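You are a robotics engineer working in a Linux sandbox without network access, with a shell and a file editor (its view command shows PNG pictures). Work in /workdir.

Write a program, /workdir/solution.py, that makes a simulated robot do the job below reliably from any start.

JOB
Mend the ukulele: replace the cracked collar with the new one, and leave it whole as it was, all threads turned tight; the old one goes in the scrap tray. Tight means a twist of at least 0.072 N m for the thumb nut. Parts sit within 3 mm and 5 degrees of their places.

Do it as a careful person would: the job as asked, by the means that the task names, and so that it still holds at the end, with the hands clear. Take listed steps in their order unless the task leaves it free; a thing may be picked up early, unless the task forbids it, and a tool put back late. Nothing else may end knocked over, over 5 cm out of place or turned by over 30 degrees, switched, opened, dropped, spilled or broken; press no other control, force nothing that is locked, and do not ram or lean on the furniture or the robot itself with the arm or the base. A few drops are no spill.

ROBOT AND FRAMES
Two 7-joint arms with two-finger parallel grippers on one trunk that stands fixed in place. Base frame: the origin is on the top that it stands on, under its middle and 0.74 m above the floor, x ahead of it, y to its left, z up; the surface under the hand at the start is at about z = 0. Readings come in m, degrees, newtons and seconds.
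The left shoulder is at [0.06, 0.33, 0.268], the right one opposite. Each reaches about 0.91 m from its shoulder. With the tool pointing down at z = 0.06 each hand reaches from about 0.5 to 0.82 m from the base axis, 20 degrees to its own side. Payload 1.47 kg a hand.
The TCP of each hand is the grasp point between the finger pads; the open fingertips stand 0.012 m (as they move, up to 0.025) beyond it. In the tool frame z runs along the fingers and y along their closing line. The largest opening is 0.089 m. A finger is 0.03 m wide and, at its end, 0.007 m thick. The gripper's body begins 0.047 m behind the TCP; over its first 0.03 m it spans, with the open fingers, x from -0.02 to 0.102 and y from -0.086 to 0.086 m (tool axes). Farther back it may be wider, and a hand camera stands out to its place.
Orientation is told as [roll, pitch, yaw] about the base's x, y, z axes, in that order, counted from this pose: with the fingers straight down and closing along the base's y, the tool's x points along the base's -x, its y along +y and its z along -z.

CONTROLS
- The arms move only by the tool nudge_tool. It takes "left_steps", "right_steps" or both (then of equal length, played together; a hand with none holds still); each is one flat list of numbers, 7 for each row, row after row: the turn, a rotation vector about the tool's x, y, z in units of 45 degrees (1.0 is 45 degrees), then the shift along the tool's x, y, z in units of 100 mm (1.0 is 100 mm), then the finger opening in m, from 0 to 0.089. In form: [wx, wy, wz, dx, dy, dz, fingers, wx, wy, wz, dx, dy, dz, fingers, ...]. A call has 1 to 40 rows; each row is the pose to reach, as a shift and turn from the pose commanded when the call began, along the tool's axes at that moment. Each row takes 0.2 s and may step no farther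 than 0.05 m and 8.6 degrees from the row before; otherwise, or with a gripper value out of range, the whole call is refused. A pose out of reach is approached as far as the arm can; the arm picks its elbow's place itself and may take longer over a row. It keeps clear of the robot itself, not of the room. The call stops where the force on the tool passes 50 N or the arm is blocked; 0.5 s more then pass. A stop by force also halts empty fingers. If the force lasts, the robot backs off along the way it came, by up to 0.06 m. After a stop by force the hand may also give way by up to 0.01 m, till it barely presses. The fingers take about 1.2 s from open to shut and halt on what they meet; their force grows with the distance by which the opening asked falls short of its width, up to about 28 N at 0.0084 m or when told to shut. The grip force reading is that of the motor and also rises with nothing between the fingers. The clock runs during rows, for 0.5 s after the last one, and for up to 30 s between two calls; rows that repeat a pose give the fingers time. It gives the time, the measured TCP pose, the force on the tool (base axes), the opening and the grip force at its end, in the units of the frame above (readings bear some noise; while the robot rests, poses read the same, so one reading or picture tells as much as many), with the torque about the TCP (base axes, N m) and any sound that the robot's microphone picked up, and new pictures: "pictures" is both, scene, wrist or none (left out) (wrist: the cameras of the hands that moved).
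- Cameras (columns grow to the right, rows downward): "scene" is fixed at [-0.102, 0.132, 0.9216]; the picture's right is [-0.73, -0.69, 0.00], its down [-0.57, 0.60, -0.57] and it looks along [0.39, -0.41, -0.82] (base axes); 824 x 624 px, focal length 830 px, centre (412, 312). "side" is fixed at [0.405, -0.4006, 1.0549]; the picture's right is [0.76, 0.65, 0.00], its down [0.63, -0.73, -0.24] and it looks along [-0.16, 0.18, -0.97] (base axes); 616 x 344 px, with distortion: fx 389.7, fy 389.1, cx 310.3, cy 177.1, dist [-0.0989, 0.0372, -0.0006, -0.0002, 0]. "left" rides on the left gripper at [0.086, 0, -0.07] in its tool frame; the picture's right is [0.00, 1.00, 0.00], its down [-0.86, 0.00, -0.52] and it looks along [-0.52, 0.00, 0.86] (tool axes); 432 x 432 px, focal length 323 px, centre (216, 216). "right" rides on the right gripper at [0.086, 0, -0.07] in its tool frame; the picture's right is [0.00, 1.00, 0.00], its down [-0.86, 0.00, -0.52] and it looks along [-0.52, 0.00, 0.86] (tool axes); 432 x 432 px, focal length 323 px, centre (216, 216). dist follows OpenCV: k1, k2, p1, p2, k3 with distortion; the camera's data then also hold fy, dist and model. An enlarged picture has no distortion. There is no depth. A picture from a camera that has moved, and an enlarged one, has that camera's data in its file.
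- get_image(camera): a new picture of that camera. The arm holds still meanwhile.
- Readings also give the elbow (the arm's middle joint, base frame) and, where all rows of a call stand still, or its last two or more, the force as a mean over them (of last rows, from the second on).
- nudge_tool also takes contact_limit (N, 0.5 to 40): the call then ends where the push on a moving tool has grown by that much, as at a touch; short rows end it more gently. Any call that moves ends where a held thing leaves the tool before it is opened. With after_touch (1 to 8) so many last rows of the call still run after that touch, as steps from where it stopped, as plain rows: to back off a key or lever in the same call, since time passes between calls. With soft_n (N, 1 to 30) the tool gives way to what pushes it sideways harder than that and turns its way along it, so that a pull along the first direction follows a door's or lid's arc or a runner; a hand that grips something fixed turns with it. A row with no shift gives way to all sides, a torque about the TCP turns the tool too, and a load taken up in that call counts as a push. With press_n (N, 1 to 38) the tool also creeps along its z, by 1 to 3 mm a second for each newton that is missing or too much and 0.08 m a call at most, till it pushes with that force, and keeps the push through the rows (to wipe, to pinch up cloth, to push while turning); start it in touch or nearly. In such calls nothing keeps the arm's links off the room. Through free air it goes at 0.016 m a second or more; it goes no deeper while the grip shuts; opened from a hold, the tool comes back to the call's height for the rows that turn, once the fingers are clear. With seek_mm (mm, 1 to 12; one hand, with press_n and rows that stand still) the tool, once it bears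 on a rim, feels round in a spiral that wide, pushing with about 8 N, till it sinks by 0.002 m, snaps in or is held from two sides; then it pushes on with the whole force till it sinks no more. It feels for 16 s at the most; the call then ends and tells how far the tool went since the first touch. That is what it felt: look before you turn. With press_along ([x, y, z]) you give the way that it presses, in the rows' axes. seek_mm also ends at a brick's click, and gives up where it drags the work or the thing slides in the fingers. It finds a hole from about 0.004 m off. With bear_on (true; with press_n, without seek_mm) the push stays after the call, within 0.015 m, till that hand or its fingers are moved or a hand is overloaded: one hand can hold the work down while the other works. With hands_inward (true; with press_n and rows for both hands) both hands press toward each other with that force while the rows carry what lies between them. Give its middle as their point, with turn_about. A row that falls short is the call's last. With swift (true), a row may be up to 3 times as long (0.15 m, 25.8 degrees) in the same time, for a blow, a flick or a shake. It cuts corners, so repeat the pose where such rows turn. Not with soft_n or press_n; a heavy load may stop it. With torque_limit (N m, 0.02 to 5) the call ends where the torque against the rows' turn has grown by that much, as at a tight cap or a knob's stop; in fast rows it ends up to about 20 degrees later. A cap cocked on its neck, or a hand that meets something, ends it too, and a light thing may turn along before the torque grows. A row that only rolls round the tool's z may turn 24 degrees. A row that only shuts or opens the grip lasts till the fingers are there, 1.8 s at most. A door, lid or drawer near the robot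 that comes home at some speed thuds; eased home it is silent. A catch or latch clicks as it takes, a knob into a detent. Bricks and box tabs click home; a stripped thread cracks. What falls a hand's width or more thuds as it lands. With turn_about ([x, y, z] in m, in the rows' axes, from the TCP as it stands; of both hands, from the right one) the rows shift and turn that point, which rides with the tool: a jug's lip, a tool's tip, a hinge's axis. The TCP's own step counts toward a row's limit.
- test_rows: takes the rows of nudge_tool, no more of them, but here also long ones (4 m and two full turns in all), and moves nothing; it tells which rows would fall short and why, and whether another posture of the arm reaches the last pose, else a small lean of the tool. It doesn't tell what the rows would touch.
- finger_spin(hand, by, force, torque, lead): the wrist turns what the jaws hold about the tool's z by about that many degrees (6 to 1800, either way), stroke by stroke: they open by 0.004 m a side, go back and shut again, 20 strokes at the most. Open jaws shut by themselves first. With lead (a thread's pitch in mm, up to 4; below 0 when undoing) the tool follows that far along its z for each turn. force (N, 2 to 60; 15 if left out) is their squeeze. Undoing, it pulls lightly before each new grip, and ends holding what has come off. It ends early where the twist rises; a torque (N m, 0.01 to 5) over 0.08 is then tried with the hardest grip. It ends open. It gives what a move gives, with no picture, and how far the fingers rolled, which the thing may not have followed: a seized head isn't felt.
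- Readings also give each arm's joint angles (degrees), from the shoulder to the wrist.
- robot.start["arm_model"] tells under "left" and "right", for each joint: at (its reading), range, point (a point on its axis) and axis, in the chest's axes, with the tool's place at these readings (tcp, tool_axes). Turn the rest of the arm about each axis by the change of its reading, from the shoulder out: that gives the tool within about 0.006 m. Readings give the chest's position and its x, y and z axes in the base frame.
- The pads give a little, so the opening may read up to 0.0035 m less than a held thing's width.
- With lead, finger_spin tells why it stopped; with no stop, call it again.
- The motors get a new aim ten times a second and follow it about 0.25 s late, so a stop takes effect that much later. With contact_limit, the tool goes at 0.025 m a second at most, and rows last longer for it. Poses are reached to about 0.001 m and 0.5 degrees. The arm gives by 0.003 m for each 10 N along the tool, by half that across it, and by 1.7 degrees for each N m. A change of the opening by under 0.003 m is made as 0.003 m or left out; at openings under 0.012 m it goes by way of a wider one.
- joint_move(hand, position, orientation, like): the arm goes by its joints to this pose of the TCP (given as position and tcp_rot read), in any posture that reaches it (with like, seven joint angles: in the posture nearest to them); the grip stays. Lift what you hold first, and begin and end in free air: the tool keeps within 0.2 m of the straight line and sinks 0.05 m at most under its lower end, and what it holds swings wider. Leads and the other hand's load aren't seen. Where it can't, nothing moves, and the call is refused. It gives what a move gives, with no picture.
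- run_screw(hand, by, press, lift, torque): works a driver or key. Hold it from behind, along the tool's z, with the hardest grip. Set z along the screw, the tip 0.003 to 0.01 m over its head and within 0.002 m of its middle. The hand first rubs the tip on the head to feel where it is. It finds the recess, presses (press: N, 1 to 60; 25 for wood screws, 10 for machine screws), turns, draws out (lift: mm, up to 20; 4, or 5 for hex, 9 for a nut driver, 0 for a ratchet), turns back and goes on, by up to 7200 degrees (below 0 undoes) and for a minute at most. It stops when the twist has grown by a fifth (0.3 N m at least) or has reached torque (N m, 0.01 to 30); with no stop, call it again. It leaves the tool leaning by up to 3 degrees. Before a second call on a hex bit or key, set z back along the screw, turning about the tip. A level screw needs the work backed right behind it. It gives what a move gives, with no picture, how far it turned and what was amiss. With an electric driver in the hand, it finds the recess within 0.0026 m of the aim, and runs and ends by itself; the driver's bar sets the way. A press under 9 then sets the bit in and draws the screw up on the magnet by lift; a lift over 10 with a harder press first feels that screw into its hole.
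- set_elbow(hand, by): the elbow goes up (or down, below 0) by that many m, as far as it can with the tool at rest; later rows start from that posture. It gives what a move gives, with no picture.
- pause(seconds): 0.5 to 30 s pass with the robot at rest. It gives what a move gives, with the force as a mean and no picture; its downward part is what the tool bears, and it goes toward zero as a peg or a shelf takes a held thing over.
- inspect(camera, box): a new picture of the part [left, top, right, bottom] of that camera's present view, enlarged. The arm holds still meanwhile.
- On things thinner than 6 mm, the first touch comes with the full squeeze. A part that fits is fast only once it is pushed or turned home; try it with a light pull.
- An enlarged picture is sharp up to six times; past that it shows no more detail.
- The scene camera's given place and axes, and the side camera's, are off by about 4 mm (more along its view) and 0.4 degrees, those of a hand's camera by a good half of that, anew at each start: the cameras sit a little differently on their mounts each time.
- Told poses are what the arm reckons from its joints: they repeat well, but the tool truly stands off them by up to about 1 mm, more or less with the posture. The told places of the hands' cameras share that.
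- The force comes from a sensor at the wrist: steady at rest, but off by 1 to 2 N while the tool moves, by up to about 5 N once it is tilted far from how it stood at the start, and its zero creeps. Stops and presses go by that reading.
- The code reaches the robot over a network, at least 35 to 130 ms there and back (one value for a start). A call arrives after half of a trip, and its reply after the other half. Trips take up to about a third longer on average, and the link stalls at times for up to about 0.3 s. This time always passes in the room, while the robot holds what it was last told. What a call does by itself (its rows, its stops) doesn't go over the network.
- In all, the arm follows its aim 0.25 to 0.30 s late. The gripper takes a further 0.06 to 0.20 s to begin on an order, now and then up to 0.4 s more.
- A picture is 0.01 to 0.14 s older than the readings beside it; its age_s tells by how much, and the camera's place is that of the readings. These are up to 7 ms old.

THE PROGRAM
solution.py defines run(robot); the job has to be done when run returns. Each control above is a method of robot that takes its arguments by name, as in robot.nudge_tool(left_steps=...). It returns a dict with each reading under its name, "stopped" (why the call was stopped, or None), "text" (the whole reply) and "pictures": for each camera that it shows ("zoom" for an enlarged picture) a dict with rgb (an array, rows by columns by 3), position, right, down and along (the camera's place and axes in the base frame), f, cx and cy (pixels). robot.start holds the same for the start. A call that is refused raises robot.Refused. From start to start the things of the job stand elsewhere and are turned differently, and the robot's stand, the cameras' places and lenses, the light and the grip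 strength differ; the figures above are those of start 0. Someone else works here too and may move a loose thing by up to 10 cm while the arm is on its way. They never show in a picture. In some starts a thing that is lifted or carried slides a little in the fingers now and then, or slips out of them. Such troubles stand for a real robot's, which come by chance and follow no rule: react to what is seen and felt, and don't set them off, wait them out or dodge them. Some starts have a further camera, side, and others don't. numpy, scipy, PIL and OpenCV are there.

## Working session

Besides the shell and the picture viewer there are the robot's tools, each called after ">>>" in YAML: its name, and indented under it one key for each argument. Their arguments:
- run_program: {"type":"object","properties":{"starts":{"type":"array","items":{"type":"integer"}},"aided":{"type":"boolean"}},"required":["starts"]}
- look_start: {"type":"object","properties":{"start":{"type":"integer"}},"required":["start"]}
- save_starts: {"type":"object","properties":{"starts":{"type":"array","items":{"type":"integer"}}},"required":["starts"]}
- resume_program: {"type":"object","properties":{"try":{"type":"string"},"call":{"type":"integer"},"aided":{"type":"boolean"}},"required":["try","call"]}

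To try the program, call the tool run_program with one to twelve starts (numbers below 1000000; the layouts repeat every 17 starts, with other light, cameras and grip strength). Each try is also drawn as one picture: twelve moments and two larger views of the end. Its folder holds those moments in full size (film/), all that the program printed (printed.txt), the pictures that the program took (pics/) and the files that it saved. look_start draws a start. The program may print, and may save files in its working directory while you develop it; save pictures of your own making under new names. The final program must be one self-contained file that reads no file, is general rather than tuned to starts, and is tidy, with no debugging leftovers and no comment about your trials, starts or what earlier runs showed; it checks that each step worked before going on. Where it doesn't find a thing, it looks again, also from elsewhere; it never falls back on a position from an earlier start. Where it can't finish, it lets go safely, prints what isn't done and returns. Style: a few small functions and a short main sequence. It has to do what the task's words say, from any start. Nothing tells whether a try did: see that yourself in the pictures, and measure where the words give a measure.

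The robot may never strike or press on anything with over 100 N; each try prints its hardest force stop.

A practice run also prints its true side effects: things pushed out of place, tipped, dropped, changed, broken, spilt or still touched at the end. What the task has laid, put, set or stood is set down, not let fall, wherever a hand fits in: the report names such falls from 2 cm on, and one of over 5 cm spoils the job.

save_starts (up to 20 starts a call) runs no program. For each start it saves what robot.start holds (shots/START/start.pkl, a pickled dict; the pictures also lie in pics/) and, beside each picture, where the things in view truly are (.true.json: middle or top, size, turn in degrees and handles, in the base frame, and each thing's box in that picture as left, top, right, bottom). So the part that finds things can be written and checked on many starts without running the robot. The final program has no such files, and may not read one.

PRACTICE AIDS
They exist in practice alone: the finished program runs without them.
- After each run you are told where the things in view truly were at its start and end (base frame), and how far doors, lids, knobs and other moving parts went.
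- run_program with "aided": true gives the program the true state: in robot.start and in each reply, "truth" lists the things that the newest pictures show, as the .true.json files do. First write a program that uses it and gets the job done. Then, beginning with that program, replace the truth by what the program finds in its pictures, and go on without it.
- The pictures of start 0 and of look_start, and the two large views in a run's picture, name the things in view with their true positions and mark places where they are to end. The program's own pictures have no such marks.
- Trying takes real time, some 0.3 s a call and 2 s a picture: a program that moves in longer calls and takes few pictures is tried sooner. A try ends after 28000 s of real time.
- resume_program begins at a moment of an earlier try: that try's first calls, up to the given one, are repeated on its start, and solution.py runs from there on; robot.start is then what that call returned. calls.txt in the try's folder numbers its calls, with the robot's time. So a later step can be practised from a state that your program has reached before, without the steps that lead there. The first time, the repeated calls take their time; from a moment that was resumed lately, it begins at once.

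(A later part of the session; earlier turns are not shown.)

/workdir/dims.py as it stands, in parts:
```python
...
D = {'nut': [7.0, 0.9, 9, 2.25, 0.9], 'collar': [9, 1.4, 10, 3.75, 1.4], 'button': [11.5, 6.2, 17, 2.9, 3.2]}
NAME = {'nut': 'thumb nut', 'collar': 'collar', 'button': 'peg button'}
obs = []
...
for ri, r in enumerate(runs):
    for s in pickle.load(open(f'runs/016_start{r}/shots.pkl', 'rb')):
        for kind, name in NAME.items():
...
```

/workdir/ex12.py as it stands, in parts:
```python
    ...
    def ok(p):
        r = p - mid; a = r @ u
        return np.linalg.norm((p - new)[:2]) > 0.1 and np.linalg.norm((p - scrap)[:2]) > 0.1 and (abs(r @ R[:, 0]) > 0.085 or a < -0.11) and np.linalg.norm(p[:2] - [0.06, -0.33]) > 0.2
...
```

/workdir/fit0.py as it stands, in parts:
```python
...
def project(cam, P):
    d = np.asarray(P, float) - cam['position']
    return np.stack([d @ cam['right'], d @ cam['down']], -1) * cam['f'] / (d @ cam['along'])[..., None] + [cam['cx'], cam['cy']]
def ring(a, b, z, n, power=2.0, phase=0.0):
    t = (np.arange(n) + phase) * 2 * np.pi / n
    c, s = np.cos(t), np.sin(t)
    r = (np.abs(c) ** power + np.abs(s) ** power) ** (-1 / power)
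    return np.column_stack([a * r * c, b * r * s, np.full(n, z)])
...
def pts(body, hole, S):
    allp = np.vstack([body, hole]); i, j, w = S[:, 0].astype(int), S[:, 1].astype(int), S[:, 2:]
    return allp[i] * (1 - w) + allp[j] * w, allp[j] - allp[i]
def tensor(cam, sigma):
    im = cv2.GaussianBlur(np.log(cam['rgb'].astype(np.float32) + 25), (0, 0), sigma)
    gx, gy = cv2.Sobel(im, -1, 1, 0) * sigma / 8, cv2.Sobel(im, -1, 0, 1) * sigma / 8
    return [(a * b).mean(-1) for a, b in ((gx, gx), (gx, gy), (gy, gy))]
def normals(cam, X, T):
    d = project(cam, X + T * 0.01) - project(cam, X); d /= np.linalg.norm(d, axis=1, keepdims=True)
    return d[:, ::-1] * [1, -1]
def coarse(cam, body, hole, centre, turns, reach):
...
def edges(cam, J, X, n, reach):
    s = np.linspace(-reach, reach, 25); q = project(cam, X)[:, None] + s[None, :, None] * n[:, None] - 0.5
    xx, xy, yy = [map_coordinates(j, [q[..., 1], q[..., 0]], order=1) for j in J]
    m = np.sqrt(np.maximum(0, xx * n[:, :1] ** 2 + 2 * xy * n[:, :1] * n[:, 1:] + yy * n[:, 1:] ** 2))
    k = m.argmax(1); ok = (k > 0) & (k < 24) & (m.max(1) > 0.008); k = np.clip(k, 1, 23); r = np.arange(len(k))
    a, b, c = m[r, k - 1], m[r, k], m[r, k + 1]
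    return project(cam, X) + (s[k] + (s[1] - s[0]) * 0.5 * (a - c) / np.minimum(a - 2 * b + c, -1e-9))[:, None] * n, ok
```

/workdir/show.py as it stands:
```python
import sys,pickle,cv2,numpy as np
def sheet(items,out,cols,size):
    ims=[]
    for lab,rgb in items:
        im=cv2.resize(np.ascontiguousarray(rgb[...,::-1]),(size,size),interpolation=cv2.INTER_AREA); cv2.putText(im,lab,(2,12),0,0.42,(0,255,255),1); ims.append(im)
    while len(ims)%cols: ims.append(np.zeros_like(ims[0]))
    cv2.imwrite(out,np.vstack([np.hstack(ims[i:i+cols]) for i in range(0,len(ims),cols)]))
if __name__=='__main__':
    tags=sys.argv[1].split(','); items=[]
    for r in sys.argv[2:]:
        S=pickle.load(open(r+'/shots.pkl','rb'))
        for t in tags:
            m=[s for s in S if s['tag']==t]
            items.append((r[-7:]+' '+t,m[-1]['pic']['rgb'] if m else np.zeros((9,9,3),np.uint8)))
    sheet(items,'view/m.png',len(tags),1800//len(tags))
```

View /workdir/view/m.png

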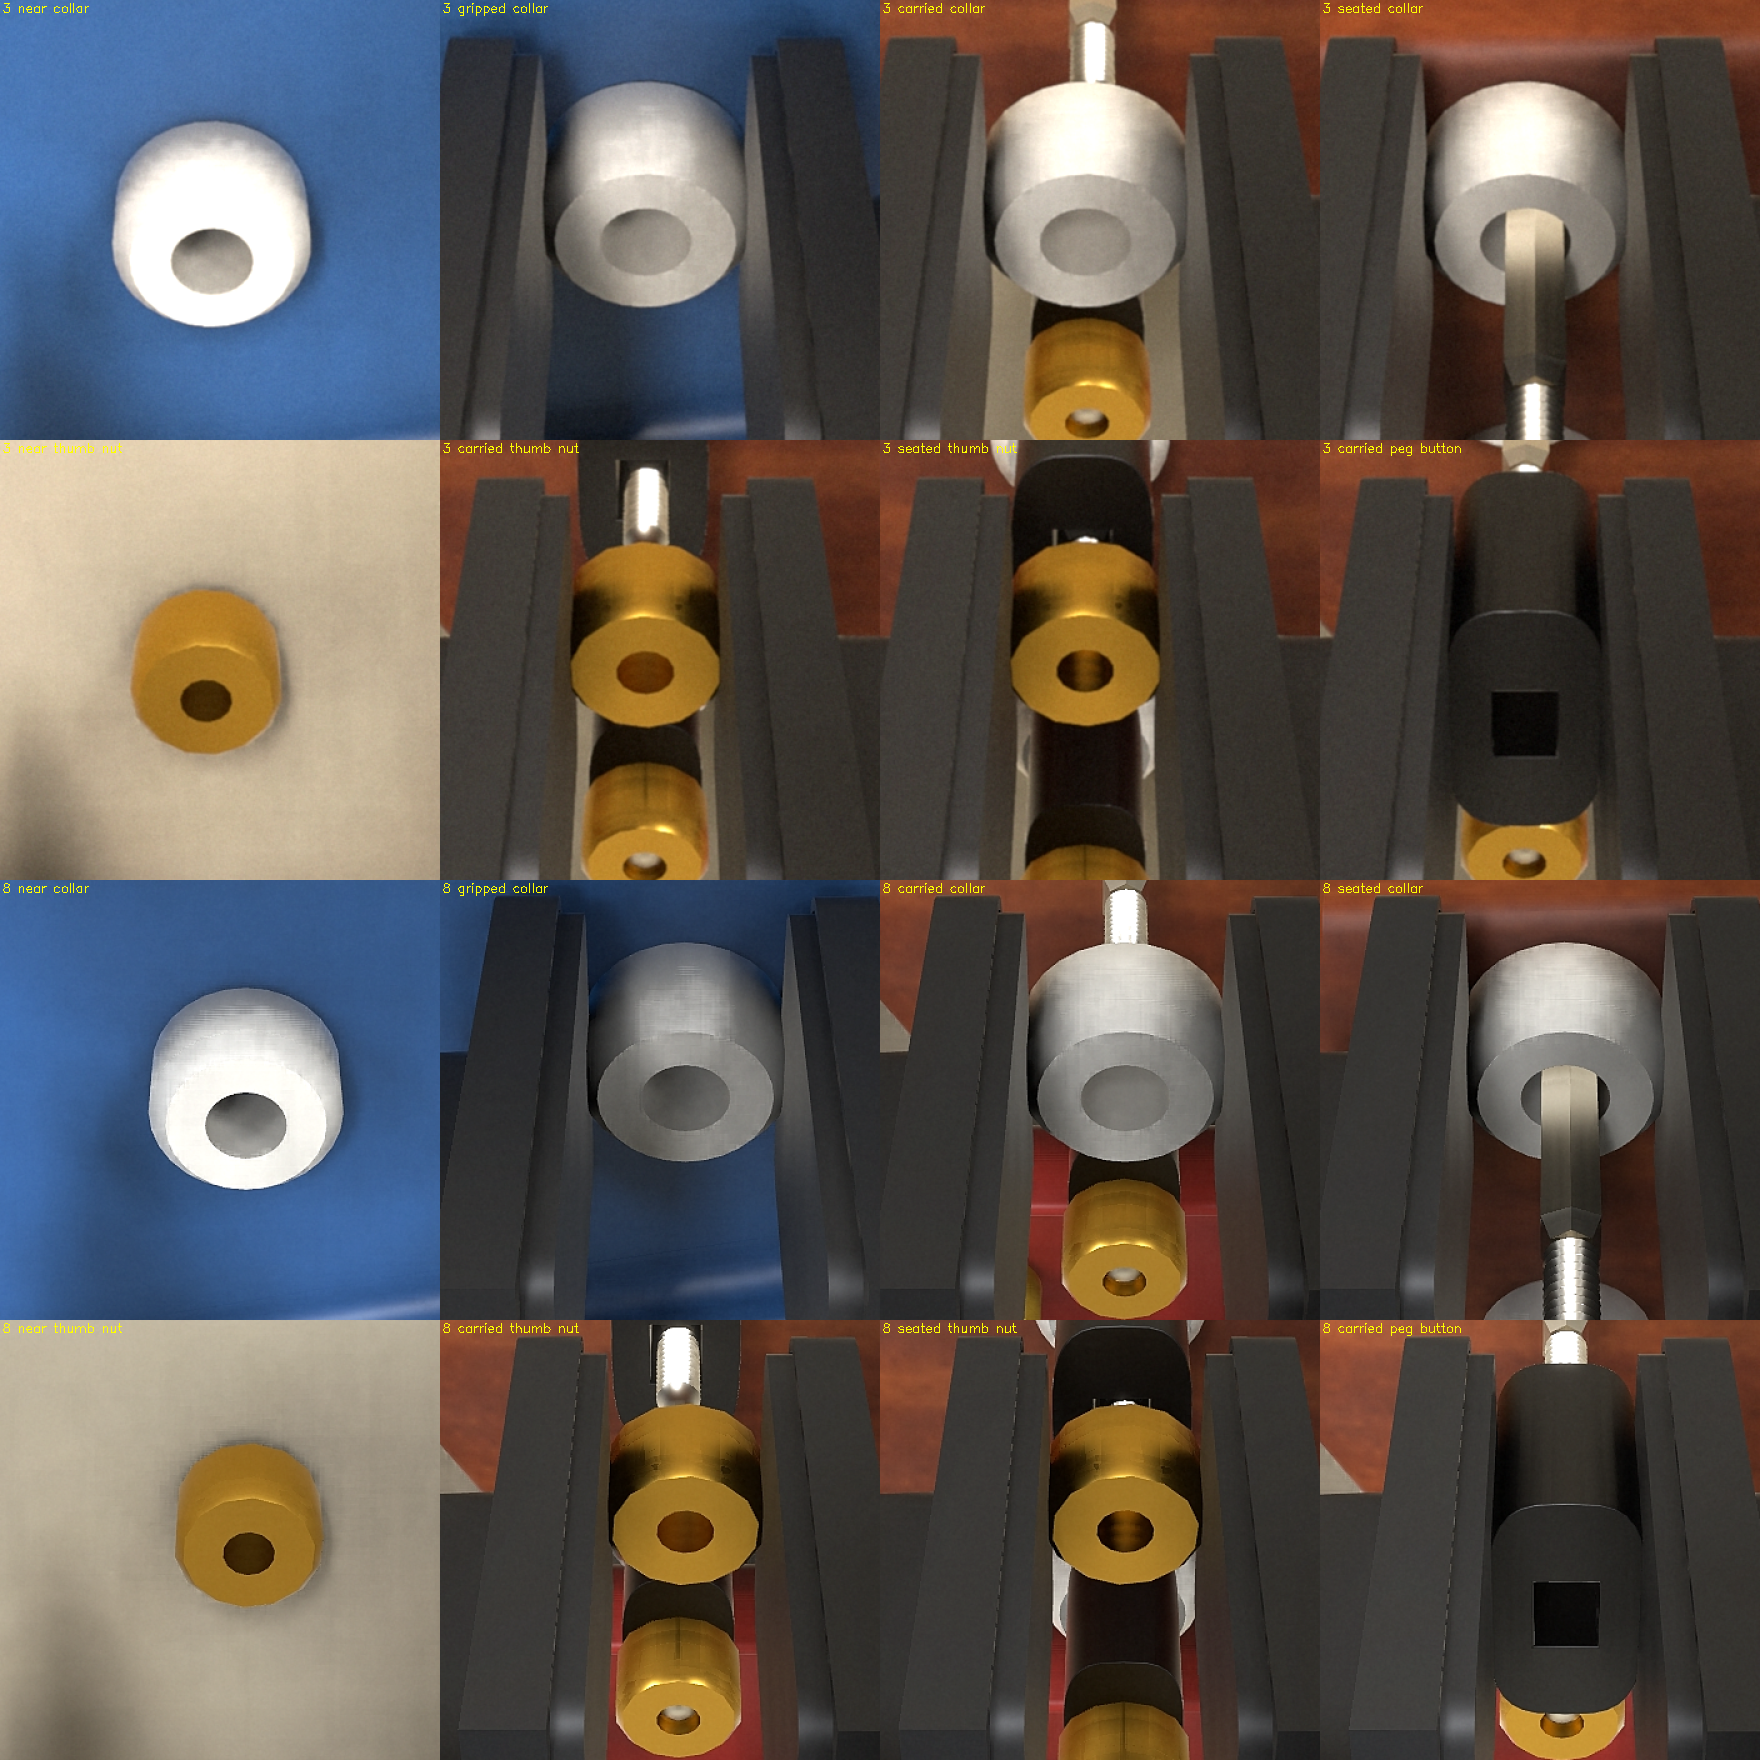

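```bash
cd /workdir && cat > dims2.py <<'E'
from fit0 import *
import sys
from show import sheet
H={'nut':9,'collar':10,'button':17}
# round: R, r_top, cz_top, r_bot, cz_bot, hole ; button: a,b,power,hole a,hole b, taper
D = {'nut': [7.0, 6.2, 0.9, 6.2, 0.9, 2.3], 'collar': [9, 7.3, 1.8, 8.2, 1.0, 3.7], 'button': [11.5, 6.2, 3.3, 3.6, 2.7, 0.0]}
def shape(kind, v):
    h=H[kind]/2
    if kind == 'button':
        a,b,p,ha,hb,t=v
        top=ring(a,b,h,32,p); body=np.vstack([top,ring(a+t,b+t,-h,32,p)]); hl=ring(ha*2**.5,hb*2**.5,h,4,phase=.5)
    else:
        R,rt,ct,rb,cb,ho=v; n=12 if kind=='nut' else 32
        top=ring(rt,rt,h,n); body=np.vstack([top,ring(R,R,h-ct,n),ring(R,R,cb-h,n),ring(rb,rb,-h,n)]); hl=ring(ho,ho,h,24)
    return body/1000,hl/1000
def samples(body, hole, cam, centre, turn, ntop, step=0.0007):
    px = project(cam, centre + body @ turn.T)
    hull = cv2.convexHull(px.astype(np.float32), returnPoints=False).ravel()
    allp = np.vstack([body, hole]); out = []
    for loop in (hull, np.arange(ntop), len(body) + np.arange(len(hole))):
        nxt = np.roll(loop, -1); L = np.linalg.norm(allp[nxt] - allp[loop], axis=1); cum = np.concatenate([[0], np.cumsum(L)])
        s = np.arange(step / 2, cum[-1], step); k = np.searchsorted(cum, s) - 1
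        out.append(np.column_stack([loop[k], nxt[k], (s - cum[k]) / L[k]]))
    return np.vstack(out)
NT={'nut':12,'collar':32,'button':32}
NAME = {'nut': 'thumb nut', 'collar': 'collar', 'button': 'peg button'}
obs = []
runs = [1, 3, 5, 6, 8, 12]
for ri, r in enumerate(runs):
    for s in pickle.load(open(f'runs/016_start{r}/shots.pkl', 'rb')):
        for kind, name in NAME.items():
            if s['tag'] in ('near ' + name, 'gripped ' + name,'peg '+name,'end') or (kind == 'nut' and s['tag'] in ('nut0', 'nut90', 'nut180')):
                if s['tag']=='end' and kind!='nut': continue
                q = sorted([t for t in s['truth'] if t['name'] == name], key=lambda t: np.linalg.norm(np.array(t['centre']) - s['P']))
                if not q or np.linalg.norm(np.array(q[0]['centre']) - s['P']) > 0.015: continue
                t = q[0]; z = {0.005: 0.0045,0.004:0.0045, 0.009: 0.0085 if kind == 'button' else 0.009,0.008:0.0085, 0.073: 0.0735,0.06:0.0605}.get(t['centre'][2])
                if z is None: continue
                obs.append(dict(ri=ri, kind=kind, s=s, c=np.array([*t['centre'][:2], z]), t=np.array(t['centre']), yaw=t['yaw']))
for o in obs:
    body, hole = shape(o['kind'], D[o['kind']]); cam = o['s']['pic']
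    turns = [Rot.from_euler('z', y, degrees=True).as_matrix() for y in {'nut': range(0, 30, 5), 'collar': [0], 'button': [o['yaw'] + 90]}[o['kind']]]
    sc, c, turn = coarse(cam, body, hole, o['c'], turns, 0.006); o.update(sc=sc, c=c, a=np.arctan2(turn[1, 0], turn[0, 0]), J=tensor(cam, 1.3))
obs=[o for o in obs if o['sc']>0.5]
print(len(obs))
kinds = list(D); tz = np.zeros(len(runs)); N=6
def unpack(x): return {k: x[N * i:N * i + N] for i, k in enumerate(kinds)}, x[3*N:3*N + len(runs)] / 1000, x[3*N + len(runs):].reshape(-1, 3)
x = np.concatenate([*D.values(), tz, *[[o['c'][0] * 1000, o['c'][1] * 1000, o['a'] * 10] for o in obs]]); x0 = x.copy()
def place(o, d, tz, p):
    body, hole = shape(o['kind'], d[o['kind']]); return body, hole, np.array([p[0] / 1000, p[1] / 1000, o['c'][2] + tz[o['ri']]]), Rot.from_euler('z', p[2] / 10).as_matrix()
for it, reach in enumerate((0.7, 0.5, 0.4, 0.3,0.25)):
    d, tz, ps = unpack(x)
    for o, p in zip(obs, ps):
        body, hole, c, turn = place(o, d, tz, p); cam = o['s']['pic']; S = samples(body, hole, cam, c, turn,NT[o['kind']]); P, T = pts(body, hole, S); X = c + P @ turn.T
        o['scale'] = cam['f'] / ((c - cam['position']) @ cam['along']) / 1000
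        n = normals(cam, X, T @ turn.T); q, ok = edges(cam, o['J'], X, n, reach * o['scale']); o.update(S=S[ok], n=n[ok], q=q[ok], frac=ok.mean())
    def res(x):
        d, tz, ps = unpack(x); out = [(x - x0) * 0.02]
        for o, p in zip(obs, ps):
            body, hole, c, turn = place(o, d, tz, p); P, _ = pts(body, hole, o['S'])
            out.append(((project(o['s']['pic'], c + P @ turn.T) - o['q']) * o['n']).sum(1) / o['scale'])
        return np.concatenate(out)
    r = least_squares(res, x, loss='soft_l1', f_scale=0.04, max_nfev=8); x = r.x; d, tz, ps = unpack(x)
    print({k: np.round(v, 2).tolist() for k, v in d.items()}, np.round(tz * 1000, 1), np.median(np.abs(r.fun)).round(3))
items = []
for o, p in zip(obs, ps):
    if o['ri'] in (4,):
        body, hole, c, turn = place(o, d, tz, p); cam = o['s']['pic']; P, _ = pts(body, hole, samples(body, hole, cam, c, turn,NT[o['kind']])); im = np.clip(cam['rgb'] * 1.5, 0, 255).astype(np.uint8)
        im = cv2.resize(im, None, fx=2, fy=2)
        for u in project(cam, c + P @ turn.T): cv2.circle(im, (int(u[0] * 2), int(u[1] * 2)), 2, (0, 255, 0), -1)
        u = (project(cam, c) * 2).astype(int).clip(280, 584); items.append((o['s']['tag'] + ' %.2f' % o['frac'], im[u[1] - 280:u[1] + 280, u[0] - 280:u[0] + 280]))
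sheet(items[:12], 'view/m.png', 4, 440)
for o, p in zip(obs, ps):
    if o['ri'] in (0, 4): print(o['ri'], o['s']['tag'], np.round(p[:2] - o['t'][:2] * 1000, 1))
E
time python3 dims2.py
```

```text
58
{'nut': [6.78, 6.15, 0.93, 6.2, 0.63, 2.32], 'collar': [8.9, 7.35, 2.07, 8.4, 0.68, 3.67], 'button': [11.56, 6.2, 3.5, 3.48, 2.44, -0.15]} [ 0.   0.3 -0.2  0.4 -0.2  0.1] 0.102
{'nut': [6.77, 6.11, 1.11, 6.2, 0.72, 2.31], 'collar': [8.84, 7.27, 2.14, 8.33, 0.69, 3.65], 'button': [11.5, 6.16, 3.53, 3.47, 2.41, -0.16]} [ 0.4  2.4 -2.7  2.9 -0.8  0.7] 0.051
{'nut': [6.77, 6.1, 1.13, 6.11, 0.76, 2.31], 'collar': [8.84, 7.26, 2.15, 8.31, 0.71, 3.65], 'button': [11.49, 6.15, 3.54, 3.46, 2.41, -0.12]} [ 0.5  2.5 -2.9  3.2 -0.7  0.7] 0.049
{'nut': [6.77, 6.07, 1.14, 6.2, 0.81, 2.3], 'collar': [8.83, 7.24, 2.14, 8.25, 0.77, 3.64], 'button': [11.46, 6.14, 3.52, 3.45, 2.4, -0.15]} [ 0.8  2.8 -2.7  3.6 -0.5  1.1] 0.046
{'nut': [6.76, 6.06, 1.15, 6.09, 0.83, 2.3], 'collar': [8.83, 7.22, 2.15, 8.21, 0.8, 3.63], 'button': [11.45, 6.14, 3.51, 3.44, 2.4, -0.17]} [ 0.9  3.  -2.5  3.7 -0.3  1.2] 0.044
0 nut180 [1.  0.8]
0 nut90 [ 0.1 -1.9]
0 nut0 [-2.2 -1.3]
0 near collar [-1.8 -1.4]
0 gripped collar [-2.  -0.9]
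0 near peg button [-2.2 -0.9]
0 near thumb nut [-2.2 -1.4]
0 gripped thumb nut [-2.3 -1. ]
0 end [-1.9 -0.9]
4 nut180 [ 1.6 -0.9]
4 nut90 [-1.  -0.2]
4 nut0 [-0.4  2.3]
4 near collar [-0.6  2.1]
4 gripped collar [-0.6  2.5]
4 near peg button [-0.1  2. ]
4 gripped peg button [-0.1  2.2]
4 near thumb nut [-0.6  2.1]
4 gripped thumb nut [-0.6  1.9]
4 end [-0.5  2.4]
real	1m21.589s
user	1m30.434s
sys	0m1.087s
```

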